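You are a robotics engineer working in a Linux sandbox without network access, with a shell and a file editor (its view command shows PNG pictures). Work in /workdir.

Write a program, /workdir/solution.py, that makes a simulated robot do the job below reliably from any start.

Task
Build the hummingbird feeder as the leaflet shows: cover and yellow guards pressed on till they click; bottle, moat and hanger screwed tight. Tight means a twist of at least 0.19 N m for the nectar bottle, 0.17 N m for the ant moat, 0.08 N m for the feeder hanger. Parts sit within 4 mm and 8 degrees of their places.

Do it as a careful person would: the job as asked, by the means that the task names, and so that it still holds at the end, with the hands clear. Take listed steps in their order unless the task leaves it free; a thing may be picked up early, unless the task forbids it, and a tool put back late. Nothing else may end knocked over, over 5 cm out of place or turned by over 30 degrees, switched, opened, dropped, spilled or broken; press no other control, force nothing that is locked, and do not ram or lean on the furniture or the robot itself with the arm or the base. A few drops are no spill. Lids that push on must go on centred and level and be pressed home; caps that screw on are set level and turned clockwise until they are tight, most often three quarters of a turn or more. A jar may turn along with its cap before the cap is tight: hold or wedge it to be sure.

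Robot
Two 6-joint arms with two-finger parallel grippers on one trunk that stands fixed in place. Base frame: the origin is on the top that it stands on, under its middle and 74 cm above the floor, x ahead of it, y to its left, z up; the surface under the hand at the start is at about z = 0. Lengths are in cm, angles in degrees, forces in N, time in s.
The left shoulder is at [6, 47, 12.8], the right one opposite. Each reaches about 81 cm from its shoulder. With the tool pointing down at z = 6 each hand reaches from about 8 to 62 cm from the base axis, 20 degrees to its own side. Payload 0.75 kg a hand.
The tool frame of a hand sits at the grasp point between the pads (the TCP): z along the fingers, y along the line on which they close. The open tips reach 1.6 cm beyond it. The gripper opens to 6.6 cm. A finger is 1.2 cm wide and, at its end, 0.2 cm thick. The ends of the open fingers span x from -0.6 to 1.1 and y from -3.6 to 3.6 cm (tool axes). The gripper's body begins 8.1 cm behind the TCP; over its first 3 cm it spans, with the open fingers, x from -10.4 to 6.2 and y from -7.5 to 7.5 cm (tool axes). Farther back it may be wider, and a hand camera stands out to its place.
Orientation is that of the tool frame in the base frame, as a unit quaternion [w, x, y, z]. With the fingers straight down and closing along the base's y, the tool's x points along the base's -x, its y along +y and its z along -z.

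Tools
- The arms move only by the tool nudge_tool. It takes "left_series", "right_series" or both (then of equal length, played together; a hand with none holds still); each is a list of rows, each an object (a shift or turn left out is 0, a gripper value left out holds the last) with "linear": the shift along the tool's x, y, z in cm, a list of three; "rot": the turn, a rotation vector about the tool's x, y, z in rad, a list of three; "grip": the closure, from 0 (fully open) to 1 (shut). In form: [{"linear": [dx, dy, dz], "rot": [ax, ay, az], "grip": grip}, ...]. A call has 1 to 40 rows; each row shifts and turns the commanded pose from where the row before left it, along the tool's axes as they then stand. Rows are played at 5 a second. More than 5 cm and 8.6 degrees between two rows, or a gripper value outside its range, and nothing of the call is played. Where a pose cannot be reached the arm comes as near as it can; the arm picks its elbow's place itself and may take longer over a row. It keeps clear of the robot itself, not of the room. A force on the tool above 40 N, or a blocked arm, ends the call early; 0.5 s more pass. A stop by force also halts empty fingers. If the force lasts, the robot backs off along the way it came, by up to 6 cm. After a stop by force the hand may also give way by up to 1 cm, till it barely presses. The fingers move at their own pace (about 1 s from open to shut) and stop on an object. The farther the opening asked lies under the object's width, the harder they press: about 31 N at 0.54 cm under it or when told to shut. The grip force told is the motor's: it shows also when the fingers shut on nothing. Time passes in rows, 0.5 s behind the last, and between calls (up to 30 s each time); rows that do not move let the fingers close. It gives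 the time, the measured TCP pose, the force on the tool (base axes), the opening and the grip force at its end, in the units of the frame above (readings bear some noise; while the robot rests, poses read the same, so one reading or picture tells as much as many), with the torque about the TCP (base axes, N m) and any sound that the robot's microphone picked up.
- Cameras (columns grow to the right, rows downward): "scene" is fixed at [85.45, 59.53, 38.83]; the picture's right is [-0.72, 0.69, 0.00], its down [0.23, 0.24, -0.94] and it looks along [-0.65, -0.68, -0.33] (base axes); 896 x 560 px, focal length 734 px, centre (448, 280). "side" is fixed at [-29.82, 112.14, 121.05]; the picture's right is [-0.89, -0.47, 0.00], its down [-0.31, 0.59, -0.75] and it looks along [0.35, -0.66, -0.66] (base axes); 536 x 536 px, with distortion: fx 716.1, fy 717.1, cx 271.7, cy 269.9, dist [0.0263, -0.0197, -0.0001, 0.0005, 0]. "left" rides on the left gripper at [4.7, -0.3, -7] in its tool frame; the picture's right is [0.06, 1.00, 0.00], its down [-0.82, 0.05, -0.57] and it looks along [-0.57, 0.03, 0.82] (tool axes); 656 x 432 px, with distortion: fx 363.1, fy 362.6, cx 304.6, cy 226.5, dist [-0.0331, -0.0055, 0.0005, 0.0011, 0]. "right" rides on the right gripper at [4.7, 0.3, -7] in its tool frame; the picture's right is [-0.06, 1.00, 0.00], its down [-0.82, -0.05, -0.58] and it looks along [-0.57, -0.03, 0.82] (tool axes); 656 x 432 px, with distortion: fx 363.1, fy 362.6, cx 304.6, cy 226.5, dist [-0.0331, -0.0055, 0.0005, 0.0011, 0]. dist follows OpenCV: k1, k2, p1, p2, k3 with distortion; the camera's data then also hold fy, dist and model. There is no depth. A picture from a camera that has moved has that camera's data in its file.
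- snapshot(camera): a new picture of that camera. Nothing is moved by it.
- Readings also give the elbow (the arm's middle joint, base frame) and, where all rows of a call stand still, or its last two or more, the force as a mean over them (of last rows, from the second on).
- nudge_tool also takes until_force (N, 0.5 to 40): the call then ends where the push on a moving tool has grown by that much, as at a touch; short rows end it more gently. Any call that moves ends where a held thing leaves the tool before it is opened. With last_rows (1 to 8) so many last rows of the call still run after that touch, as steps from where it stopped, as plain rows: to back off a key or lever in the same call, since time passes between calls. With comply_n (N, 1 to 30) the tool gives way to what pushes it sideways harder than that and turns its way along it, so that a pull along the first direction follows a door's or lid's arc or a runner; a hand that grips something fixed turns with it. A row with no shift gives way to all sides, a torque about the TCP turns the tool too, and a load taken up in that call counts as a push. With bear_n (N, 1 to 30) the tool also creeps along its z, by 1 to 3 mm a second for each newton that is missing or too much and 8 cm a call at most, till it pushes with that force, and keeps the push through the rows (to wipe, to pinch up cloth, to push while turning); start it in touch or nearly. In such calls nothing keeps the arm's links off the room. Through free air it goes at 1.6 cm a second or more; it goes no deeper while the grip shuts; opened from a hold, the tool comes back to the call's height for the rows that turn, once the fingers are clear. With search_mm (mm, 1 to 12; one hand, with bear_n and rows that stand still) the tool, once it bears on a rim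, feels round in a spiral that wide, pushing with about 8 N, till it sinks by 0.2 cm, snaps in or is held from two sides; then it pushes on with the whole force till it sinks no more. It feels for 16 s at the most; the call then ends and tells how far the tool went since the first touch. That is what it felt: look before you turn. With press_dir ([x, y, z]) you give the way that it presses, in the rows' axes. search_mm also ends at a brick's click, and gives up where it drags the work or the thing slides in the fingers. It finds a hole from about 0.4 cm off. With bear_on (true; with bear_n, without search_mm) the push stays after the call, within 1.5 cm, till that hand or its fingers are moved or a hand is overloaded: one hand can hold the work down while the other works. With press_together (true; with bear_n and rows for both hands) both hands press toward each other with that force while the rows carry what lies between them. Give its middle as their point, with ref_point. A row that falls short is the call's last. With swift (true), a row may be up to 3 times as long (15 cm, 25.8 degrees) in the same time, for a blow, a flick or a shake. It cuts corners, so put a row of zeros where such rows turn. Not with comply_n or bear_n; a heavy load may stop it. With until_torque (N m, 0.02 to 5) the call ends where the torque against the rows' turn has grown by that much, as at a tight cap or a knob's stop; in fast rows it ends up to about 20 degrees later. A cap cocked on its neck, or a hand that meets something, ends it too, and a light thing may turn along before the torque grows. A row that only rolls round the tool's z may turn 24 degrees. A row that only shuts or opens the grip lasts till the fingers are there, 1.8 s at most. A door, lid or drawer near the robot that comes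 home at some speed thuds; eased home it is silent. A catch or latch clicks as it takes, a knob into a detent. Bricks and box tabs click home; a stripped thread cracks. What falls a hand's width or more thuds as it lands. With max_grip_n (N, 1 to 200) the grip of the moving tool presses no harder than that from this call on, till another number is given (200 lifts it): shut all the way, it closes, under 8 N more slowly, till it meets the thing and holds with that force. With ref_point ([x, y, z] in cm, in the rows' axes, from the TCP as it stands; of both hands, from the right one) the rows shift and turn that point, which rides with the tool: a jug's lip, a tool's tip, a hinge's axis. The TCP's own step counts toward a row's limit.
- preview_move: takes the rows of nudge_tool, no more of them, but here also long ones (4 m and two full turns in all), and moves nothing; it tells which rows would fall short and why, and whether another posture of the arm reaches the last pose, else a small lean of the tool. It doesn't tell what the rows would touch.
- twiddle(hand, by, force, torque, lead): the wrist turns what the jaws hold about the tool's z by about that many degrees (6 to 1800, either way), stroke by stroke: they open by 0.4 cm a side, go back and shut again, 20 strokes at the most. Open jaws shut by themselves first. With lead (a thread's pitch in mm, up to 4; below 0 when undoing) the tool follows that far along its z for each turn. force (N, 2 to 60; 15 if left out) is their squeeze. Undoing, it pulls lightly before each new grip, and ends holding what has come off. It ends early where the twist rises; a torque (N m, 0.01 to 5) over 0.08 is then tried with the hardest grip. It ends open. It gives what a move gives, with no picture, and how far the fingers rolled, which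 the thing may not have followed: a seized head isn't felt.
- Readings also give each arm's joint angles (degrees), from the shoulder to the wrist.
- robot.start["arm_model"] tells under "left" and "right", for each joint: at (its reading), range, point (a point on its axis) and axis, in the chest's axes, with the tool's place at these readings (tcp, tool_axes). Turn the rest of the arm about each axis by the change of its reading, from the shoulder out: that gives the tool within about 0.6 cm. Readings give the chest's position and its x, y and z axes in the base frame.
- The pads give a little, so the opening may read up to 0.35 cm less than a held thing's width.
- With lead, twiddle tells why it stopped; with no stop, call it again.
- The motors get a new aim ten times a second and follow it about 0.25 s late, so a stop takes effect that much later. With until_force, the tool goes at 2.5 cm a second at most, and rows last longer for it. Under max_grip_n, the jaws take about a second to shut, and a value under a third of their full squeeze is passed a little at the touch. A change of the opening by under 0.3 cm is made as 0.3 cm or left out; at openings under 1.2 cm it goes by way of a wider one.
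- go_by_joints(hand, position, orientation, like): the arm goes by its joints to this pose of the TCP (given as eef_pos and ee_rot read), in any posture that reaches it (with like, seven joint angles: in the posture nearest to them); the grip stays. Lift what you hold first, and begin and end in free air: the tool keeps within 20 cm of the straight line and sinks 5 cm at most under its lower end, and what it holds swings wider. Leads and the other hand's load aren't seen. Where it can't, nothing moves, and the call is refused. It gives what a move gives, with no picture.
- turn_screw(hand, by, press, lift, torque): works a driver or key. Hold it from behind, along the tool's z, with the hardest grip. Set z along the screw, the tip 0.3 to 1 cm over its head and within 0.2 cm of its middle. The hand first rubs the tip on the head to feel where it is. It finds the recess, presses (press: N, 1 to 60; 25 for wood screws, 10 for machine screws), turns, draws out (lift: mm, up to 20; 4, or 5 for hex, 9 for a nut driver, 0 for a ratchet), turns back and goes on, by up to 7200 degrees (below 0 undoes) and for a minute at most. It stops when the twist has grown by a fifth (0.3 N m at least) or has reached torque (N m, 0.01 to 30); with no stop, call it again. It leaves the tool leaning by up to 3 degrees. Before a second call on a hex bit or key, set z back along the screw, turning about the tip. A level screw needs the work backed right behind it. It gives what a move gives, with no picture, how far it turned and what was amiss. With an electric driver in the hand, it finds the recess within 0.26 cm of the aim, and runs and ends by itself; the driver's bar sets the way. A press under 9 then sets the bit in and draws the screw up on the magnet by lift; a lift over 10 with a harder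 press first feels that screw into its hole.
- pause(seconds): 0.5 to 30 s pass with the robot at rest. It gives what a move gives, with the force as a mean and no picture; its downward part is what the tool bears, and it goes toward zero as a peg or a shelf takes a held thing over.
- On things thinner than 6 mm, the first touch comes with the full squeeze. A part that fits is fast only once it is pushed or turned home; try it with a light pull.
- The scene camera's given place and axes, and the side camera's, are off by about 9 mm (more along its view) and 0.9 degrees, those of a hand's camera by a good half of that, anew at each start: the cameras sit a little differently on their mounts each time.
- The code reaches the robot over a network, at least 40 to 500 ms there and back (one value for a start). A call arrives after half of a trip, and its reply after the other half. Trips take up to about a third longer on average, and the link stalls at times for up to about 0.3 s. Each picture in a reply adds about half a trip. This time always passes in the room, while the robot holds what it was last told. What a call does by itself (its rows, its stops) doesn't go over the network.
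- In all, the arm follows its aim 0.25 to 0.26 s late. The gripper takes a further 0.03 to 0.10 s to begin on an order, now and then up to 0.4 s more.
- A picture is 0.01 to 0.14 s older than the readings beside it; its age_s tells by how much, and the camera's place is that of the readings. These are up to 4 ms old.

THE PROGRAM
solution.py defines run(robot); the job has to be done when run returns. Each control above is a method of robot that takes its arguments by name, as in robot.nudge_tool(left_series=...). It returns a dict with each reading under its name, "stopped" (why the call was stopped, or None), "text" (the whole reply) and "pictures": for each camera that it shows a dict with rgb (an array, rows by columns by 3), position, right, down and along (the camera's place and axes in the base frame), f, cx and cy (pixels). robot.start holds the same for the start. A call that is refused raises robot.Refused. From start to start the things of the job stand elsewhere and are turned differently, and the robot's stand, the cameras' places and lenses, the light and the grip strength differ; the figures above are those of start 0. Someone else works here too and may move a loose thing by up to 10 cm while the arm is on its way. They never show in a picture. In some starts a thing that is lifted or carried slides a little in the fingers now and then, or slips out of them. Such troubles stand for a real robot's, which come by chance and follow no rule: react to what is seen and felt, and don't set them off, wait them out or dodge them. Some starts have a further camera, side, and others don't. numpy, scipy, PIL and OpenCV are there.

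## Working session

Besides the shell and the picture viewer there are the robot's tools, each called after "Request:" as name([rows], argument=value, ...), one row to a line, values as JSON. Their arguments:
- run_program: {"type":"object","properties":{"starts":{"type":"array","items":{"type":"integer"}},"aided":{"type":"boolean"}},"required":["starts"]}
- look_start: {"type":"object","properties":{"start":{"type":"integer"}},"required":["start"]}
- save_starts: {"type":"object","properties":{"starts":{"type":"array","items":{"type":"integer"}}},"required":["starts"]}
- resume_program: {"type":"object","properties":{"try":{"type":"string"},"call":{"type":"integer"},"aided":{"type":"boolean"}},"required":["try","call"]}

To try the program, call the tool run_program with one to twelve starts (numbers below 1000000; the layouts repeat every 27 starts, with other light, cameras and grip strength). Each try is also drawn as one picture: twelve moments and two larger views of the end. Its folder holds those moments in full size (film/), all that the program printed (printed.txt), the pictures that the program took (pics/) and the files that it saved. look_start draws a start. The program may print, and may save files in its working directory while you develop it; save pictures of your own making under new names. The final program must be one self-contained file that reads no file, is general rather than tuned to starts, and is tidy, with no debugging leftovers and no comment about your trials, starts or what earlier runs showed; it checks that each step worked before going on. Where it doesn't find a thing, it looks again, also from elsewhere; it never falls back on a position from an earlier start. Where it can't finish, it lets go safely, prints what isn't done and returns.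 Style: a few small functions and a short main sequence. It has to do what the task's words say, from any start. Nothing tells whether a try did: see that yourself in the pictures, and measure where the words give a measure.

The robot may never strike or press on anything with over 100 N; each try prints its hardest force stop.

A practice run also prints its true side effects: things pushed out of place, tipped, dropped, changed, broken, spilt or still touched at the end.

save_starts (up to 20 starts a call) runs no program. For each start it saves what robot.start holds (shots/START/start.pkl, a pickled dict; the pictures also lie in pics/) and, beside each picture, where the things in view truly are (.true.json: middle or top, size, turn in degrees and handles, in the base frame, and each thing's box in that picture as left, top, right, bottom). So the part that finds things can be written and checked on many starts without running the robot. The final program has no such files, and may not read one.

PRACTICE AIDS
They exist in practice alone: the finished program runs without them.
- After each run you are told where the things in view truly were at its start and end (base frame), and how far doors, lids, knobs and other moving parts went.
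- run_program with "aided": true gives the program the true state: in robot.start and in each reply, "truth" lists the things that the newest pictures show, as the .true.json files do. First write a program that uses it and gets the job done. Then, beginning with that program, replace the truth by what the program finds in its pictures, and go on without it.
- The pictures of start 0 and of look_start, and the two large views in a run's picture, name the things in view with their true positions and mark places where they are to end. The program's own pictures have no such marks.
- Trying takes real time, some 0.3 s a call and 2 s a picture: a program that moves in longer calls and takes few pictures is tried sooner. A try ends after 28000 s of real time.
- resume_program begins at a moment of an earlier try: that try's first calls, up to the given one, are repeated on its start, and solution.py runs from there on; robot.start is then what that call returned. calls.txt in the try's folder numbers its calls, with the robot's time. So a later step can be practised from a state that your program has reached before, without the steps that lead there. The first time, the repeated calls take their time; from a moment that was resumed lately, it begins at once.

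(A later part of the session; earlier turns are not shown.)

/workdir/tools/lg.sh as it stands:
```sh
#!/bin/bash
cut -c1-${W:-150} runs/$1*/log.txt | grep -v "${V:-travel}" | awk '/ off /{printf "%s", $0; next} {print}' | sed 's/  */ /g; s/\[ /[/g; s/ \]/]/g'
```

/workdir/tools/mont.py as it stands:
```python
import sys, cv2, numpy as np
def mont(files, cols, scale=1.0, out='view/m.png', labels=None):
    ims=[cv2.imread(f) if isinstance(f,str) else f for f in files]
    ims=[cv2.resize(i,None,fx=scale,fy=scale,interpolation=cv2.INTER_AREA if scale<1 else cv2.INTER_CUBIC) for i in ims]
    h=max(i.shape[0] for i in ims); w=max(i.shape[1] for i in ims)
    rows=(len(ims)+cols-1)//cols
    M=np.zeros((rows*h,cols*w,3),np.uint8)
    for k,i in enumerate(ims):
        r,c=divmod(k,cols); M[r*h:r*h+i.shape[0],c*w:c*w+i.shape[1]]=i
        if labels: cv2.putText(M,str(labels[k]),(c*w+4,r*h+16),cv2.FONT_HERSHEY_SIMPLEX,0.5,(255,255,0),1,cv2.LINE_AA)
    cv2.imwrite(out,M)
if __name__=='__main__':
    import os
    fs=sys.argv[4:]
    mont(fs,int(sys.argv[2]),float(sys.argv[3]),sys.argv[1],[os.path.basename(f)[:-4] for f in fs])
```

```bash
cd /workdir; cat src/b_shapes.py src/c_view.py src/d_calib.py; ls runs
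```

```text
# ---------------------------------------------------------------- shapes

def tube(inner, outer, bottom, top, edge=0.0, at=np.eye(4)):
    """A tube with rounded edges about the z of frame `at`; a solid one if `inner` is 0."""
    return inv(at), (inner or -outer, outer, bottom, top, edge)


def around(count, radius, first=0.0):
    return turn(Z, first + 360 / count * np.arange(count)) @ shift(radius * X)


def box_points(low, high, step):
    """Points that fill a box."""
    axes = [np.linspace(a, b, int(np.ceil((b - a) / step)) + 1) for a, b in zip(low, high)]
    return np.stack(np.meshgrid(*axes, indexing="ij"), -1).reshape(-1, 3)


class Shape:
    """A solid made of tubes."""

    def __init__(self, *tubes):
        self.frames, self.sizes = [np.array(column, np.float32) for column in zip(*tubes)]
        self.skin = np.vstack([carry(inv(T), around(24, radius)[:, :3, 3] + z * Z) for T, (_, r, low, high, e) in tubes
                               for radius, z in ((r - e, low), (r, low + e), (r, high - e), (r - e, high))])
        self.low, self.high = self.skin.min(0), self.skin.max(0)
        self.middle = Z * (self.low + self.high) / 2
        self.radius = length(self.skin - self.middle).max()

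    def distance(self, points):
        """How far points lie outside of it."""
        flat = points.reshape(-1, 3).T.astype(np.float32)
        x, y, z = np.moveaxis(self.frames[:, :3, :3] @ flat + self.frames[:, :3, 3:], 1, 0)
        inner, outer, bottom, top, edge = self.sizes.T[..., None]
        r = np.sqrt(x * x + y * y)
        a, b = np.maximum(inner - r, r - outer) + edge, np.maximum(bottom - z, z - top) + edge
        d = np.sqrt(np.maximum(a, 0) ** 2 + np.maximum(b, 0) ** 2) + np.minimum(np.maximum(a, b), 0) - edge
        return d.min(0).reshape(points.shape[:-1])

    @cached_property
    def inside(self):
        """An even spread of points within it."""
        points = box_points(self.low, self.high, self.radius / 24)
        points = points[self.distance(points) < -0.08]
        return points[np.random.default_rng(0).permutation(len(points))[:250]]

    def graze(self, eyes, rays, reach):
        """Where rays come nearest to it or cut deepest into it, and its distance there."""
        ends = (np.array([self.low - reach, self.high + reach])[:, None] - eyes) / (rays + 1e-9)
        near, far = ends.min(0).max(-1), ends.max(0).min(-1)
        best, span = (near + far) / 2, np.abs(far - near) / 2
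        for count in (21, 7, 5):
            t = best[:, None] + span[:, None] * np.linspace(-1, 1, count)
            d = self.distance(eyes[:, None] + t[..., None] * rays[:, None])
            best, span = t[np.arange(len(t)), d.argmin(1)], span * 2 / (count - 1)
        return eyes + best[:, None] * rays, d.min(1)

    def slope(self, points, step=0.08):
        steps = step * np.eye(3)
        return self.distance(points[:, None] + steps) - self.distance(points[:, None] - steps)


class Box:
    def __init__(self, low, high):
        self.low, self.high = np.array(low), np.array(high)

    def distance(self, points):
        out = np.maximum(self.low - points, points - self.high)
        return length(np.maximum(out, 0)) + np.minimum(out.max(-1), 0)


# A finger's sections in the tool frame, from the tip back: z, least and most x, least and most y beyond the gap.
FINGER = np.array([[1.6, -0.2, 0.9, 0.0, 0.25], [-4.9, -2.0, 2.9, 0.5, 3.3], [-7.5, -1.5, 2.7, 0.6, 3.3]])


def finger_corners(gap, side):
    return np.array([(x, side * (gap / 2 + y), row[0]) for row in FINGER for x in row[1:3] for y in row[3:]])


def balls(points, radius):
    return np.c_[points, np.broadcast_to(radius, len(points))]


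PALM = np.vstack([balls(box_points((-3, -7.5, -10.5), (3, 7.5, -7.8), 2.2), 0.7),
                  balls(box_points((3, -1.2, -9.8), (6.2, 1.2, -6.8), 2.2), 0.7),
                  balls(box_points((-10.6, -2.3, -13.8), (-5, 2.3, -9.2), 2.4), 0.7),
                  balls(np.outer([-13, -17, -21], Z), 5.0)])
FOREARM_BALLS = balls(np.outer(np.linspace(0, FOREARM, 6), Z), 5.0)


def hand_balls(gap):
    """Balls (x, y, z, radius) that cover the hand, in the tool frame."""
    found = [PALM]
    for z in (1.6, 1.2, 0.7, 0, -0.9, -1.9, -2.9, -3.9, -4.9, -6.3):
        x0, x1, y0, y1 = [np.interp(-z, -FINGER[:, 0], column) for column in FINGER.T[1:]]
        points = [(x, side * (gap / 2 + y), z) for x in np.linspace(x0, x1, 3) for y in (y0, y1) for side in (-1, 1)]
        found.append(balls(points, min(0.3, 0.2 - z / 10)))
    return np.vstack(found)
# ---------------------------------------------------------------- pictures

class View:
    """A hand camera's picture, with the place it was truly taken from."""

    def __init__(self, picture, arm):
        self.arm, self.q, self.gap, self.rgb = arm, arm.joints(), arm.read("finger_gap"), picture["rgb"]
        self.K = np.array([[picture["f"], 0, picture["cx"]], [0, picture.get("fy", picture["f"]), picture["cy"]], [0, 0, 1]])
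        self.dist = np.array(picture.get("dist", np.zeros(5)), float)
        self.told = shift(picture["position"])
        self.told[:3, :3] = Rotation.from_matrix(np.c_[picture["right"], picture["down"], picture["along"]]).as_matrix()
        self.known_edges = {}
        self.locate()

    def place(self, errors):
        return self.arm.correction(self.q, errors) @ self.told @ frame(errors[6:12])

    def locate(self):
        self.T = self.place(self.arm.errors)
        self.eye = self.T[:3, 3]

    def pixels(self, points):
        c = ((points - self.eye) @ self.T[:3, :3]).astype(np.float32)
        depth = np.maximum(c[..., 2], 0.1)
        x, y = c[..., 0] / depth, c[..., 1] / depth
        r2 = np.minimum(x * x + y * y, 2.0)
        k1, k2, p1, p2, k3 = self.dist.tolist()
        (fx, _, cx), (_, fy, cy), _ = self.K.tolist()
        gain = 1 + r2 * (k1 + r2 * (k2 + r2 * k3)) + 2 * np.clip(p1 * y + p2 * x, -0.01, 0.01)
        return np.stack([fx * (x * gain + p2 * r2) + cx, fy * (y * gain + p1 * r2) + cy], -1).clip(-5e3, 5e3)

    def rays(self, pixels):
        flat = cv2.undistortPoints(np.asarray(pixels, float).reshape(-1, 1, 2), self.K, self.dist)[:, 0]
        return unit(np.c_[flat, np.ones(len(flat))]) @ self.T[:3, :3].T

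    def sample(self, image, points):
        """An image's values where a list or a grid of points is seen."""
        pixels = self.pixels(points).reshape(len(points), -1, 2)
        values = [cv2.remap(image, rows, None, cv2.INTER_LINEAR) for rows in np.array_split(pixels, len(points) // 30000 + 1)]
        return np.vstack(values).reshape(points.shape[:-1] + image.shape[2:])

    def wood(self):
        rgb = cv2.GaussianBlur(self.rgb, (0, 0), 1.0).astype(np.float32) + 1
        a, b = np.log(rgb[..., 0] / rgb[..., 1]), np.log(rgb[..., 1] / rgb[..., 2])
        mask = (rgb[..., 1] > 45) & (a > 0.05) & (a < 0.42) & (b > 0.18) & (b < 0.85)
        return cv2.erode(mask.astype(np.uint8), np.ones((7, 7), np.uint8))

    @cached_property
    def clear(self):
        """1 where the hand's own fingers are not in the way."""
        mask = np.ones(self.rgb.shape[:2], np.uint8)
        for side in (-1, 1):
            corners = self.pixels(carry(self.arm.tool_at(self.q), finger_corners(self.gap, side)))
            cv2.fillConvexPoly(mask, cv2.convexHull(corners.astype(np.int32)), 0)
        return cv2.erode(mask, np.ones((9, 9), np.uint8), borderValue=0)

    @cached_property
    def colours(self):
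        """For each colour, how much of it the pixels have; 128 is where it begins."""
        r, g, b = cv2.split(cv2.GaussianBlur(self.rgb.astype(np.float32), (0, 0), 0.6) * self.arm.cast.astype(np.float32))
        red = (r - g - np.abs(g - b)) / (np.abs(r - np.minimum(g, b)) + 25)
        white = np.minimum(b, g) / (np.maximum(r, g) + 12)
        milky = cv2.morphologyEx(white, cv2.MORPH_CLOSE, np.ones((7, 7), np.uint8))
        flush = cv2.GaussianBlur((r - g) / (r + g + 20), (0, 0), 0.6)
        stripe = cv2.morphologyEx(flush, cv2.MORPH_TOPHAT, np.ones((9, 9), np.uint8)) * (milky > 0.58) - 0.03
        levels = {"red": red - 0.36, "yellow": (np.minimum(g, r) - b) / (g + b + 20) - 0.3 * np.maximum(red, 0) - 0.43,
                  "green": (g - np.maximum(r, b)) / (g + r + 20) - 0.05, "white": white - 0.66, "milky": milky - 0.63,
                  "stripe": 3 * stripe, "striped": cv2.blur(np.float32(stripe > 0), (25, 25)) - 0.08,
                  "board": cv2.blur(red, (5, 5))}
        return {name: np.clip(128 + 250 * level, 0, 255).astype(np.uint8) for name, level in levels.items()}

    def edges(self, colour):
        """Rays along the outlines of a colour; of "any", along all sharp changes in the picture."""
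        if colour not in self.known_edges:
            if colour == "any":
                tone = np.uint8(85 * np.log(cv2.GaussianBlur(self.rgb, (0, 0), 0.9) / 15 + 1))
                found = [np.argwhere(cv2.Canny(tone, 18, 36, L2gradient=True) * self.clear)[:, ::-1]]
            else:
                level, found = self.colours[colour] - 127.5, []
                for a, b, step in ((level[:, :-1], level[:, 1:], (1, 0)), (level[:-1], level[1:], (0, 1))):
                    i, j = np.nonzero((a * b < 0) & (self.clear[:a.shape[0], :a.shape[1]] > 0))
                    found.append(np.c_[j, i] + (a[i, j] / (a[i, j] - b[i, j]))[:, None] * step)
            self.known_edges[colour] = self.rays(np.vstack(found + [(0, 0)]))
        return self.known_edges[colour]

    def share(self, colour, points):
        """How many of the points are in sight, and how many of them show the colour."""
        seen = self.sample(self.clear, points) > 0
        return seen, seen & (self.sample(self.colours[colour], points) > 127)


def table_grid(corner, size, step, height=0.0):
    x, y = np.meshgrid(corner[0] + step * np.arange(size[0]), corner[1] + step * np.arange(size[1]), indexing="ij")
    return np.stack([x, y, np.full(x.shape, height)], -1).astype(np.float32)
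# ---------------------------------------------------------------- calibration on the table's grain

ERROR_SPREAD = np.array([2, 1, 1, 3, 2, 3, .5, .5, 1.2, .5, .5, .5, .2, .2, .2, .4, .4, .1])


def grain_spots(view, step=0.1, half=9):
    """Specks of the wood grain: their places on the table, their looks, and their rays in the camera."""
    corner = view.eye[:2] + 10 * view.T[:2, 2] - 25
    grid = table_grid(corner, (500, 500), step)
    grey = view.sample(np.log(cv2.cvtColor(view.rgb, cv2.COLOR_RGB2GRAY).astype(np.float32) + 8), grid)
    mask = view.sample(view.wood(), grid).astype(np.float32) * (length(grid - view.eye) ** 2 < 65 * view.eye[2])
    mask = mask.astype(np.float32)

    def smooth(sigma):
        return cv2.GaussianBlur(grey * mask, (0, 0), sigma) / (cv2.GaussianBlur(mask, (0, 0), sigma) + 1e-4)

    grain = (smooth(1.0) - smooth(4.0)) * mask
    soft = cv2.GaussianBlur(grain, (0, 0), 1.0)
    xx, yy, xy = [cv2.Sobel(soft, -1, *order) for order in ((2, 0), (0, 2), (1, 1))]
    peak = xx * yy - xy * xy
    found = (peak == cv2.dilate(peak, np.ones((5, 5)))) & (peak > np.maximum(0.13 * (xx + yy) ** 2, 1e-5))
    found &= (cv2.blur(mask, (2 * half + 1,) * 2) > 0.9) & (cv2.erode(mask, np.ones((9, 9))) > 0)
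    i, j = np.nonzero(found[half:-half, half:-half]) + np.array([[half], [half]])
    around = np.arange(-half, half + 1, 2)
    looks = (grain - cv2.blur(grain, (21, 1)))[i[:, None, None] + around[:, None], j[:, None, None] + around]
    looks = looks.reshape(len(i), len(around) ** 2)
    finer = [0.5 * (a - b) / (a + b - 2 * peak[i, j] - 1e-12)
             for a, b in ((peak[i - 1, j], peak[i + 1, j]), (peak[i, j - 1], peak[i, j + 1]))]
    spots = grid[i, j] + step * np.c_[finer[0], finer[1], np.zeros(len(i))]
    return spots[:, :2], unit(looks - looks.mean(1, keepdims=True)), (spots - view.eye) @ view.T[:3, :3]


def same_spots(a, b, reach):
    """Rays to the specks that two views share."""
    if min(len(a[0]), len(b[0])) < 12:
        return None
    a, b = [[column[cKDTree(other[0]).query(own[0])[0] < reach] for column in own] for own, other in ((a, b), (b, a))]
    if min(len(a[0]), len(b[0])) < 12:
        return None
    likeness = np.where(cdist(a[0], b[0]) < reach, a[1] @ b[1].T, -1)
    j = likeness.argmax(1)
    i = np.flatnonzero((likeness.max(1) > 0.6) & (likeness.argmax(0)[j] == np.arange(len(j))))
    if len(i) < 12:
        return None
    agree = cv2.findHomography(a[0][i], b[0][j[i]], cv2.RANSAC, 0.15)[1]
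    i = i[agree.ravel() > 0] if agree is not None else i[:0]
    if len(i) < 12:
        return None
    i = i[np.linspace(0, len(i) - 1, min(len(i), 80)).astype(int)]
    return a[2][i], b[2][j[i]]


def calibrate(arms, views, reach):
    """Fits the arms' errors so that all views agree on where the grain lies. Returns the misfit in pixels."""
    spots = [grain_spots(view) for view in views]
    pairs = [(m, n, same_spots(spots[m], spots[n], reach)) for m in range(len(views)) for n in range(m)]
    pairs = [pair for pair in pairs if pair[2]]
    if len(pairs) < len(views):
        return np.inf
    first, second = [np.concatenate([[pair[k]] * len(pair[2][0]) for pair in pairs]) for k in (0, 1)]
    rays_a, rays_b = [np.vstack([pair[2][k] for pair in pairs]) for k in (0, 1)]
    spread = np.tile(ERROR_SPREAD, 2)

    def misfit(x):
        T = np.array([view.place(x.reshape(2, -1)[arms.index(view.arm)]) for view in views])
        ray = np.einsum("nij,nj->ni", T[first, :3, :3], rays_a)
        spot = T[first, :3, 3] - ray * (T[first, 2, 3] / ray[:, 2])[:, None]
        seen = np.einsum("nji,nj->ni", T[second, :3, :3], spot - T[second, :3, 3])
        return views[0].K[0, 0] * (seen[:, :2] / seen[:, 2:] - rays_b[:, :2] / rays_b[:, 2:])

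    def residuals(x):
        off = misfit(x)
        return np.r_[(off / (1 + length(off)[:, None] ** 2) ** 0.25).ravel(), x / spread]

    x = least_squares(residuals, np.concatenate([arm.errors for arm in arms]), x_scale=spread, max_nfev=15).x
    for arm, errors in zip(arms, x.reshape(2, -1)):
        arm.errors = errors
    for view in views:
        view.locate()
    log('calib', len(pairs), len(first), np.median(length(misfit(x))), x.reshape(2, -1))  # DEV
    return np.median(length(misfit(x)))


def cast_of(views):
    """Colour gains that give the table its usual colour."""
    wood = np.vstack([view.rgb[view.wood() > 0][::20] for view in views]).astype(float)
    return [1.24, 1.0, 0.67] / np.median(wood / wood[:, 1:2], axis=0)
003_start7
004_start0
005_start0
005_start10
005_start5
006_start14
006_start6
007_start27
007_start28
007_start29
007_start30
007_start31
007_start32
007_start33
007_start34
007_start35
007_start36
007_start37
007_start38
008_start27
009_start27
010_start27
011_start27
012_start27
013_start27
014_start27
015_start27
016_start27
017_start27
018_start27
019_start27
020_start27
021_start27
```

```bash
cd /workdir; V=xxxx tools/lg.sh 021; ls runs/021_start27 runs/021_start27/pics | head -60; cat runs/021_start27/calls.txt | tail -22 | cut -c1-200; cat dev/ov.py
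```

```text
 [4 twiddle] the twist at the wrist rose to the torque asked for | fingers rolled: 711.0 | strokes: 7 | stopped: the twist at the wrist rose to the 
11.10 [29.33 -2.68 13.07] 6.59 506.00 bottle [29.2, -2.9] y102 t0 z3.6 cover [29.1, -2.9] y-74 t0 z2.4
 travel right [-0.14 -33.75 117.9 6.13 95.34 -2.06] 2 0
 travel left [-67.72 -6.3 106.59 5.32 44.33 -10.62] 1 0
 travel left [-33.15 20.72 81.55 -50.89 79.16 98.21] 1 0
RESULT 0.86 [29. -3.08 3.6]
 TRUE nectar bottle [29.2, -2.8, 10.3] 103.00 0 [3.6, 17.0]
 travel left [-26.48 13.73 91.31 -14.15 76.07 97.35] 1 0
 travel left [-66.83 22.01 95.9 43.61 83.56 59.3] 1 0
inspect ant moat 0.91 moved [-0.01 -0.03 -0.] tilt 0.00 at [39.38 20.9 2.72]
plan ant moat left pitch -15 cost 0.28 stop None
 travel left [-37.44 6.83 112.61 -0.33 45.79 -3.57] 2 0
 confirm ant moat 1.02 [-0.01 -0.02 -0.01 -0. -0. 0.07]
 off [0.11 -0.02 0.06] off [0.05 -0.05 0.08] at grasp [-0.07 -0.07 -0.01 0.05 0.1 0.2] [-1.1 -0.6 0.6]
 gripped 5.07 33.3 [-1.2 0.3 0.3]
 hold ant moat 1.48 gap 5.07 [-0.03 0.13 0.1 -0.12 0.08 0.02]
 travel left [-64.51 29.45 48.65 -1.49 86.62 -0.94] 2 0
 [34 go_by_joints] stopped (left hand): the held thing left the tool; the commanded pose is now the measured one | stopped (left hand): the held thi
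runs/021_start27:
calls.txt
calls_full.txt
film
film.png
log.txt
pics
printed.txt
solution.py

runs/021_start27/pics:
439_scene.json
439_scene.png
451_left.json
451_left.png
454_left.json
454_left.png
457_left.json
457_left.png
460_left.json
460_left.png
465_left.json
465_left.png
473_left.json
473_left.png
402 518.3 s go_by_joints
403 519.4 s pause
404 519.5 s snapshot
405 521.3 s go_by_joints
406 522.4 s pause
407 522.5 s snapshot
408 524.5 s go_by_joints
409 525.6 s pause
410 525.7 s snapshot
411 528.0 s nudge_tool
412 529.3 s go_by_joints
413 530.5 s go_by_joints
414 531.6 s pause
415 531.7 s snapshot
416 532.8 s nudge_tool
417 533.6 s nudge_tool
418 534.9 s nudge_tool
419 536.5 s nudge_tool
420 537.7 s nudge_tool
421 538.8 s pause
422 538.9 s snapshot
423 540.5 s go_by_joints
import sys,pickle,time; sys.path.insert(0,'/workdir/dev'); sys.path.insert(0,'/workdir/tools')
import devlib; S=devlib.load()
from sol import *
from mont import mont
def crop(v,c,half,out=480,draw=None,gain=1.0,img=None):
    c=np.array(c,float); p=v.pixels(c); d=length(c-v.eye); r=363*half/d*1.1
    s=out/(2*r); M=np.array([[s,0,out/2-s*p[0]],[0,s,out/2-s*p[1]]])
    im=cv2.warpAffine(v.rgb[...,::-1] if img is None else img,M,(out,out),flags=cv2.INTER_CUBIC)
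    if gain!=1: im=np.clip(255*(im/255.)**(1/gain),0,255).astype(np.uint8)
    for pts,col in (draw(v) if draw else []):
        u=(v.pixels(pts)*s+M[:,2])
        for x,y in u:
            if 0<=x<out and 0<=y<out: cv2.circle(im,(int(x*16),int(y*16)),12,col,-1,cv2.LINE_AA,4)
    return im
def outline(im,v,c,half,shape,T,col=(255,255,0)):
    """draws a shape's silhouette into a crop"""
    out=im.shape[0]; c=np.array(c,float); p=v.pixels(c); r=363*half/length(c-v.eye)*1.1; s=out/(2*r); n=130
    g=(np.stack(np.meshgrid(np.arange(n),np.arange(n)),-1).reshape(-1,2)+.5)*out/n-.5
    rays=v.rays((g-out/2)/s+p)@T[:3,:3]; eyes=np.tile(carry(inv(T),v.eye[None]),(len(rays),1))
    d=cv2.resize(shape.graze(eyes,rays,0.3)[1].reshape(n,n),(out,out)); m=(d<0).astype(np.uint8)
    im[(cv2.dilate(m,np.ones((2,2)))-m)>0]=col; return im
def circle(r,z,n=60): a=np.linspace(0,2*np.pi,n,endpoint=False); return np.c_[r*np.cos(a),r*np.sin(a),np.full(n,z)]
def fix(v): v.known_edges={}; v.gap=getattr(v,'gap',6.6); return v
def M_(s):
    D=pickle.load(open(f'/workdir/runs/006_start{s}/meas.pkl','rb'))
    for v in D['views']+[v for n,l in D['shots'].items() if n!='hand' for v in l]: fix(v)
    for a in D['arms']: a.cast=cast_of([v for v in D['views'] if v.arm is a])
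    return D
def th(D,n): return [t for t in D['truth'] if t['name']==n]
import glob
def T_(s):
    D=pickle.load(open(sorted(glob.glob(f'/workdir/runs/*_start{s}/tour.pkl'))[0],'rb'))
    for a in D['arms']: a.cast=cast_of([v for v in D['views'] if v.arm is a])
    return D
TN={'basin':'feeder basin','perch ring':'perch ring','cover':'feeder cover','flower':'plastic flower','bee guard':'bee guard','nectar bottle':'nectar bottle','ant moat':'ant moat','hanger':'feeder hanger'}
```

View /workdir/start0/pics/000_scene.png

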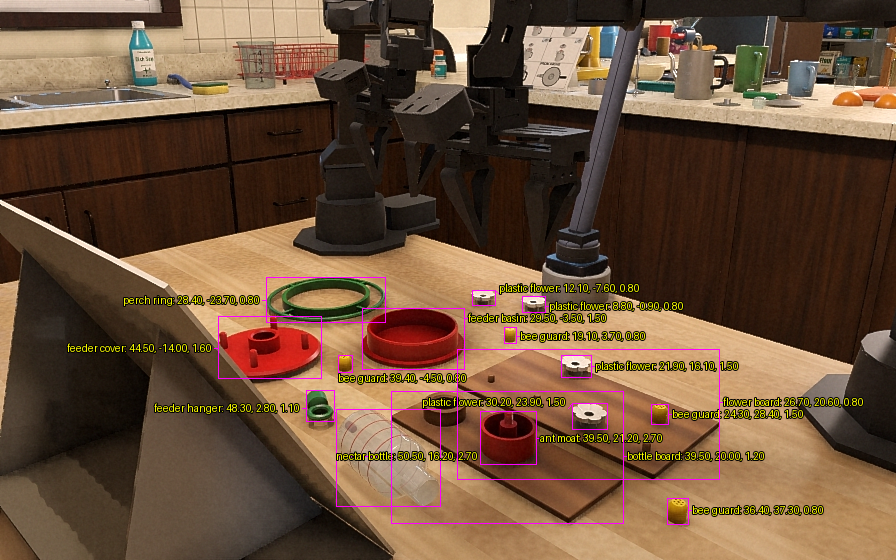

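```bash
cd /workdir; for n in 008 009 010 013 017 020; do echo "#### $n"; tail -n +3 runs/${n}_start27/solution.py | cut -c1-260; done
```

```text
#### 008
def run(robot):
    B=pickle.load(open('/workdir/dev/bench27.pkl','rb')); R=attach(robot,B)
    base=B.loose(BASIN)[0]; B.inspect(base); base.fitted=True; tr(R,'basin')
    ring=B.loose(RING)[0]; B.inspect(ring)
    goal=shift(base.T[:3,3]+2.3*Z)
    arm,G,stop=plan(B,ring,goal); take(B,arm,ring,G)
    t=carry_over(B,arm,ring,goal,np.arange(0,360,15)); v=arm.look(); check_hold(arm,ring,v); base.T=confirm(base,v)
    goal=shift(base.T[:3,3]+2.3*Z)@t
    arm.settle(shift(1.1*Z)@goal@inv(arm.hold)); arm.look(); tr(R,'ring','basin')
    arm.line(goal@inv(arm.hold),0.4,rest=2); log(six_of(inv(goal@inv(arm.hold))@arm.pose()),arm.read('mean force'))
    let_go(arm,ring); ring.T=shift(base.T[:3,3]+.6*Z)@t
    vs=B.close_views(arm,ring,slant=45); T,q=fit(RING,vs,ring.T,(1,1,1,10,10,10),1.0); log(q,six_of(inv(ring.T)@T)); tr(R,'ring','basin'); ring.T=T; ring.fitted=True
    save(B,'c1')
    cov=B.loose(COVER)[0]; B.inspect(cov)
    goal=shift(base.T[:3,3]+2.53*Z)@turn(Z,azimuth(ring.T[:3,0]))
    arm,G,stop=plan(B,cov,goal); take(B,arm,cov,G)
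    t=carry_over(B,arm,cov,goal,np.arange(0,360,90)); v=arm.look(); check_hold(arm,cov,v)
    tool=goal@t@inv(arm.hold)
    arm.settle(shift(1.0*Z)@tool); arm.look(); tr(R,'cover','basin')
    for F in (0,5,10,15,20,25,30):
        arm.line(tool,0.3,push=F,rest=2); log(F,six_of(inv(tool)@arm.pose()),arm.read('mean force'),arm.read('moment'))
    arm.line(tool); let_go(arm,cov)
    vs=B.close_views(arm,cov,slant=45); T,q=fit(COVER,vs,cov.T,(1,1,1,10,10,3),.6); log(q,six_of(inv(goal@t)@T)); T=nozzles_lined_up(vs,T,10); log(azimuth(T[:3,0])); tr(R,'cover','basin'); cov.T=T; cov.fitted=True
    save(B,'c2')
#### 009
def run(robot):
    B=pickle.load(open('/workdir/runs/008_start27/c2.pkl','rb')); R=attach(robot,B); arm=B.arms[1]; out=[]
    for P,lean in (((30,-10,12),0),((20,-25,8),20)):
        q=arm.solve(arm.leaning(P,lean,30)); B.travel(arm,q); sag,fr=sag_and_friction(q)
        for d in [-1,-.6,-.3,-.1,.1,.3,.5,.4,.3,.2,.1,0,-.1,-.2,-.3,-.4,-.3,-.2,-.1,0,.1,.2,.3,.4,-.4,.4,-.2,.2,0,0]:
            aim=arm.shoulder@links(q-sag+d)[2]; s=six_of(inv(arm.command)@aim)
            arm.play([{"linear": s[:3].tolist(), "rot": np.radians(s[3:]).tolist()}]); arm.command=aim
            a=(arm.solve(arm.pose())+arm.joints())/2-q
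            log('%5.2f'%d,a)
        log('fr',fr)
#### 010
def run(robot):
    B=pickle.load(open('/workdir/runs/008_start27/c2.pkl','rb')); R=attach(robot,B)
    for a in B.arms: a.sent=a.joints()
    cov=B.fitted(COVER)[0]
    for kind,h,entry in ((FLOWER,1.12,2.3),(GUARD,2.2,1.25)):
      for i in range(4):
        p=B.loose(kind)[0]; B.inspect(p)
        goal=cov.T@NOZZLES[i]@shift(h*Z)
        arm,G,stop=plan(B,p,goal); take(B,arm,p,G)
        t=carry_over(B,arm,p,goal,np.arange(0,360,15)); v=arm.look(); check_hold(arm,p,v)
        if kind is FLOWER: C=confirm(cov,v); C=nozzles_lined_up([v],C,4); log('yaw',azimuth(C[:3,0])); goal=C@NOZZLES[i]@shift(h*Z)
        else: goal=shift(confirm(B.fitted(FLOWER)[i],v)[:3,3]+1.08*Z)@turn(Z,azimuth(goal[:3,0]))
        tool=goal@t@inv(arm.hold); tip=arm.hold[:3,3]
        arm.enter(tool,-entry*Z,tip,0.4); log('down',arm.pose()[:3,3]-tool[:3,3],arm.read('ft_force'))
        for k in range(1 if kind is FLOWER else 7):
            r=arm.bear(6,tip); log('bear',arm.pose()[:3,3]-tool[:3,3],arm.read('mean force'),arm.gap())
            if 'heard' in r['text']: break
        arm.bear(-6*(k+1),tip)
        let_go(arm,p); p.T=goal@t
        vs=B.close_views(arm,p,slant=50); T,q=fit(kind,vs,p.T,(1,1,1,10,10,10),.6); log('RESULT',q,(inv(cov.T@NOZZLES[i])@T)[:3,3],tilt_of(T)); p.T=T; p.fitted=True
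        for x in R.truth:
            if length(np.subtract(x['centre'],p.middle()))<1.2: log('   TRUE',x['name'],x['centre'],x['yaw'],x['tilt'],x['foot_top_z'])
      save(B,'c'+kind.name[0])
#### 013
def run(robot):
    B=pickle.load(open('/workdir/runs/010_start27/cf.pkl','rb')); R=attach(robot,B)
    cov=B.fitted(COVER)[0]; vs=B.close_views(B.arms[1],cov); T,q=resting_fit(COVER,vs,levelled(COVER,cov.T),rise=0.02); cov.T=nozzles_lined_up(vs,T,5); log(q,cov.T[:3,3],azimuth(cov.T[:3,0]))
    for f in B.fitted(FLOWER):
        f.T=shift(min((cov.T@NOZZLES)[:,:3,3],key=lambda n:length(n-f.T[:3,3]))+1.2*Z)@turn(Z,azimuth(f.T[:3,0]))
    for f in B.fitted(FLOWER):
        p=B.loose(GUARD)[0]; goal=f.T@shift(1.05*Z); arm=fetch(B,p,goal)
        t=carry_over(B,arm,p,goal,np.arange(0,360,15)); v=arm.look(); check_hold(arm,p,v)
        goal=confirm(f,v)@shift(1.05*Z); near(R,f); near(R,p); log('est',p.middle(),goal[:3,3])
        tool=goal@t@inv(arm.hold); tip=arm.hold[:3,3]
        r=arm.enter(tool,-1.3*Z,tip,0.4); log('down',arm.pose()[:3,3]-tool[:3,3],arm.read('ft_force'))
        for k in range(7):
            r=arm.bear(6,tip); log('bear',arm.pose()[:3,3]-tool[:3,3],arm.read('mean force'),arm.gap())
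            if 'heard' in r['text']: break
        arm.bear(-6*(k+1),tip); check_hold(arm,p,arm.look())
        let_go(arm,p); p.T=goal@t
        vs=B.close_views(arm,p,slant=50); T,q=fit(GUARD,vs,p.T,(1,1,1,10,10,10),.6); log('RESULT',q,T[:3,3]-goal[:3,3],T[2,3],tilt_of(T)); p.T=T; p.fitted=True; near(R,p)
    save(B,'cb')
#### 017
def run(robot):
    B=pickle.load(open('/workdir/runs/010_start27/cf.pkl','rb')); R=attach(robot,B)
    cov=B.fitted(COVER)[0]; vs=B.close_views(B.arms[1],cov); T,q=resting_fit(COVER,vs,levelled(COVER,cov.T),rise=0.02); cov.T=nozzles_lined_up(vs,T,5)
    p=B.loose(BOTTLE)[0]; goal=cov.T@shift(2.0*Z); arm,p=fetch(B,p,goal); near(R,p,3)
    t=carry_over(B,arm,p,goal,np.arange(0,360,15)); v=arm.look(); check_hold(arm,p,v); near(R,p,3); log('est',p.middle(),tilt_of(p.T)); near(R,cov); log(cov.T[:3,3])
    tool=goal@t@inv(arm.hold); tip=arm.hold[:3,3]
    arm.enter(tool,-1.3*Z,tip,0.4); log('down',(arm.pose()@arm.hold)[:3,3],arm.read('ft_force'))
    for k in range(5):
        r=arm.bear(4,tip); log('bear',(arm.pose()@arm.hold)[:3,3],arm.read('mean force'),arm.gap())
        if arm.read('mean force')[2]>6: break
    check_hold(arm,p,arm.look()); near(R,p,3)
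    arm.bear(-4*(k+1),tip); let_go(arm,p); 
    vs=B.close_views(arm,p,slant=60); T,q=fit(BOTTLE,vs,p.T,(1,1,1,10,10,10),.6); log('RESULT',q,T[:3,3],tilt_of(T)); p.T=T; p.fitted=True; near(R,p)
    arm=B.arms[1]; B.use(arm); arm.grip(6.6); B.travel(arm,parked(arm))
    save(B,'cc')
#### 020
def run(robot):
    B=pickle.load(open('/workdir/runs/017_start27/cc.pkl','rb')); R=attach(robot,B); arm=B.arms[1]
    p=B.fitted(BOTTLE)[0]; p.T=shift([29.36,-3.57,4.2]); T=axial(B,arm,p,9.5,-165); R.snapshot(camera='scene')
    steady(B,B.arms[0],B.fitted(COVER)[0],T)
    B.travel(arm,arm.solve(shift(6*Z)@T)); arm.enter(T,-4*Z); save(B,'cd'); done=False
    for stroke in range(4):
        arm.grip(); arm.bear(4)
        while arm.joints()[5]<160:
            m=arm.read('moment')[2]
            arm.send([arm.sent+[0,0,0,0,0,30 if m<.14 else 5]],rest=1); log('q6 %.1f lag %.1f'%(arm.joints()[5],arm.sent[5]-arm.joints()[5]),'z %.2f'%arm.pose()[2,3],arm.read('ft_force')[2],arm.read('moment')[2],tz(R,'bottle','cover','basin'))
            if abs(arm.read('moment')[2])>0.8 or R.n>75: return
        arm.bear(-4); arm.grip(6.6); arm.send([arm.sent-[0,0,0,0,0,20*k] for k in range(1,17)])
```

```bash
cd /workdir; grep -A3 "^--- 4 twiddle" runs/021_start27/calls_full.txt | cut -c1-300; grep -A22 "^--- 4 twiddle" runs/021_start27/calls_full.txt | grep -v "^left\|^right\|^chest" | tail -5 | cut -c1-300; grep -n "^q6" runs/020_start27/log.txt | tail -22 | cut -c1-110; cat dev/lay.py dev/plantest.py; ls shots | wc -l
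```

```text
--- 4 twiddle {'hand': 'right', 'by': 1000, 'force': 30, 'torque': 0.28, 'lead': 3}
time_s: 506.0
left_eef_pos: [36.13, -0.37, 5.26]
left_ee_rot: [-0.284, -0.073, 0.886, -0.36]
--- 4 twiddle {'hand': 'right', 'by': 1000, 'force': 30, 'torque': 0.28, 'lead': 3}
time_s: 506.0
fingers rolled: 711.0
33:q6 -85.0 lag 1.2 z 14.21 0.20 0.33 bottle [29.2, -3.2] y114 t0 z3.6 cover [29.2, -3.2] y-70 t0 z2.4 basin [
34:q6 -80.0 lag 1.2 z 14.21 -0.10 0.38 bottle [29.2, -3.1] y109 t0 z3.6 cover [29.2, -3.1] y-71 t0 z2.4 basin 
35:q6 -75.3 lag 1.5 z 14.20 -0.20 0.36 bottle [29.2, -3.1] y104 t0 z3.6 cover [29.2, -3.1] y-72 t0 z2.4 basin 
36:q6 -70.3 lag 1.5 z 14.20 0.50 0.55 bottle [28.9, -3.0] y99 t0 z3.6 cover [28.9, -3.0] y-77 t0 z2.4 basin [2
37:q6 -64.8 lag 1.0 z 14.20 -0.10 0.27 bottle [28.7, -2.9] y94 t0 z3.6 cover [28.7, -2.9] y-82 t0 z2.4 basin [
38:q6 -59.7 lag 0.9 z 14.20 2.70 0.23 bottle [28.6, -2.8] y89 t0 z3.6 cover [28.5, -2.8] y-87 t0 z2.4 basin [2
39:q6 -54.6 lag 0.8 z 14.20 1.60 0.09 bottle [28.8, -3.0] y84 t0 z3.6 cover [28.7, -3.0] y-92 t0 z2.4 basin [2
40:q6 -24.7 lag 0.9 z 14.19 1.30 0.04 bottle [28.8, -3.1] y54 t0 z3.6 cover [28.8, -3.1] y-122 t0 z2.4 basin [
41:q6 5.5 lag 0.7 z 14.20 1.40 0.10 bottle [28.7, -3.1] y23 t0 z3.6 cover [28.7, -3.1] y-153 t0 z2.4 basin [28
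42:q6 35.1 lag 1.1 z 14.24 1.80 0.10 bottle [28.7, -3.1] y-6 t1 z3.7 cover [28.7, -3.1] y178 t0 z2.4 basin [28
43:q6 65.2 lag 1.0 z 14.23 2.30 0.09 bottle [28.7, -3.1] y-36 t1 z3.7 cover [28.7, -3.1] y148 t1 z2.4 basin [2
44:q6 95.3 lag 0.9 z 14.27 2.80 0.10 bottle [28.7, -3.1] y-66 t1 z3.7 cover [28.6, -3.2] y117 t1 z2.4 basin [2
45:q6 125.3 lag 0.9 z 14.29 2.50 0.12 bottle [28.8, -3.0] y-96 t1 z3.7 cover [28.7, -3.1] y88 t1 z2.3 basin [2
46:q6 155.3 lag 0.9 z 14.24 3.10 0.11 bottle [28.9, -3.0] y-126 t1 z3.6 cover [28.8, -3.0] y57 t1 z2.4 basin [
47:q6 174.7 lag 11.5 z 14.23 5.40 0.23 bottle [28.9, -3.0] y-146 t1 z3.6 cover [28.9, -2.9] y38 t0 z2.4 basin 
48:q6 -115.2 lag 11.4 z 14.22 3.70 0.13 bottle [28.9, -3.2] y-174 t0 z3.6 cover [28.9, -3.2] y10 t0 z2.4 basin
49:q6 -85.5 lag 11.7 z 14.23 0.50 0.13 bottle [28.8, -3.1] y157 t1 z3.6 cover [28.8, -3.1] y-19 t1 z2.4 basin 
50:q6 -55.3 lag 11.5 z 14.27 -0.30 0.10 bottle [28.9, -3.1] y127 t1 z3.7 cover [28.8, -3.1] y-49 t1 z2.4 basin
51:q6 -25.5 lag 11.7 z 14.26 1.70 0.28 bottle [28.9, -3.0] y97 t1 z3.6 cover [28.9, -3.0] y-79 t1 z2.4 basin [
52:q6 -20.3 lag 11.5 z 14.24 0.60 0.19 bottle [28.9, -3.1] y92 t1 z3.7 cover [28.9, -3.1] y-84 t1 z2.4 basin [
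53:q6 -16.1 lag 12.3 z 14.26 2.70 0.37 bottle [28.9, -2.9] y88 t1 z3.6 cover [28.8, -2.9] y-88 t1 z2.4 basin [
54:q6 -10.3 lag 11.5 z 14.27 0.10 0.09 bottle [29.1, -3.2] y82 t1 z3.7 cover [29.0, -3.1] y-94 t1 z2.4 basin [
import json,glob,numpy as np
def layout(s):
    out=[]
    for f in glob.glob(f'/workdir/shots/{s}/pics/*.true.json'):
        d=json.load(open(f)); d=d if isinstance(d,list) else d.get('things',d)
        for t in d:
            if not any(o['name']==t['name'] and o['centre']==t['centre'] for o in out): out.append(t)
    return out
if __name__=='__main__':
  for s in range(27):
    L=layout(s); g=lambda n:[t for t in L if t['name']==n]
    b=np.array(g('feeder basin')[0]['centre'][:2]); 
    near=min((np.hypot(*(np.array(t['centre'][:2])-b))-t['size'][0]/2,t['name']) for t in L if t['name'] in('plastic flower','bee guard','feeder hanger'))
    bo=g('nectar bottle')[0]; h=g('feeder hanger'); m=g('ant moat')[0]
    print(s,len(L),'basin',b,'dR %.0f dL %.0f'%(np.hypot(*(b-(6,-47))),np.hypot(*(b-(6,47)))),'near %.1f'%near[0],'bottle',bo['centre'],bo['yaw'],bo['tilt'],'hanger',h[0]['centre'][:2] if h else None,h[0]['yaw'] if h else '','moat',m['centre'][:2])
from ov import *
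import os
def bench_of(s):
    f=f'/workdir/dev/bench{s}.pkl'
    if os.path.exists(f): return pickle.load(open(f,'rb'))
    D=T_(s); S.log=devlib.log
    for a in D['arms']: a.hold=None
    devlib.LOGFILE[0]='/dev/null'; B=Bench(D['arms'],D['views']); devlib.LOGFILE[0]=None
    pickle.dump(B,open(f,'wb')); return B
def relink(B):
    for p in B.parts: p.kind=[k for k in KINDS if k.name==p.kind.name][0]
    return B
if __name__=='__main__':
  for s in map(int,sys.argv[1:]):
    B=relink(bench_of(s)); base=B.loose(BASIN)[0]; base.fitted=True; b=shift(base.T[:3,3]); print('==',s,len(B.parts),base.T[:2,3]); out=[]
    S.log=lambda *a: out.append('%s:%s%d(%.0f)%s'%(a[1][-4:],a[2][0],a[4],a[6],'' if a[8] is None else '>%d'%a[8][1]))
    C=b@shift(2.5*Z); t=time.time()
    for k,goals in ((RING,[b@shift(2.4*Z)]),(COVER,[C]),(FLOWER,C@NOZZLES@shift(1.12*Z)),(GUARD,C@NOZZLES@shift(2.25*Z)),(BOTTLE,[C@shift(2.5*Z)]),(MOAT,[C@shift(15*Z)]),(HANGER,[C@shift(18*Z)])):
        for g in goals:
            p=B.loose(k)[0]
            for i in range(4):
                try: arm,G,stop=plan(B,p,g)
                except Trouble as e: out.append('FAIL '+k.name); break
                if stop is None: break
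                p.T=stop
            p.T=g if k is not RING else b@shift(.6*Z); p.fitted=True
    print(*out,'%.0fs'%(time.time()-t),flush=True)
29
```

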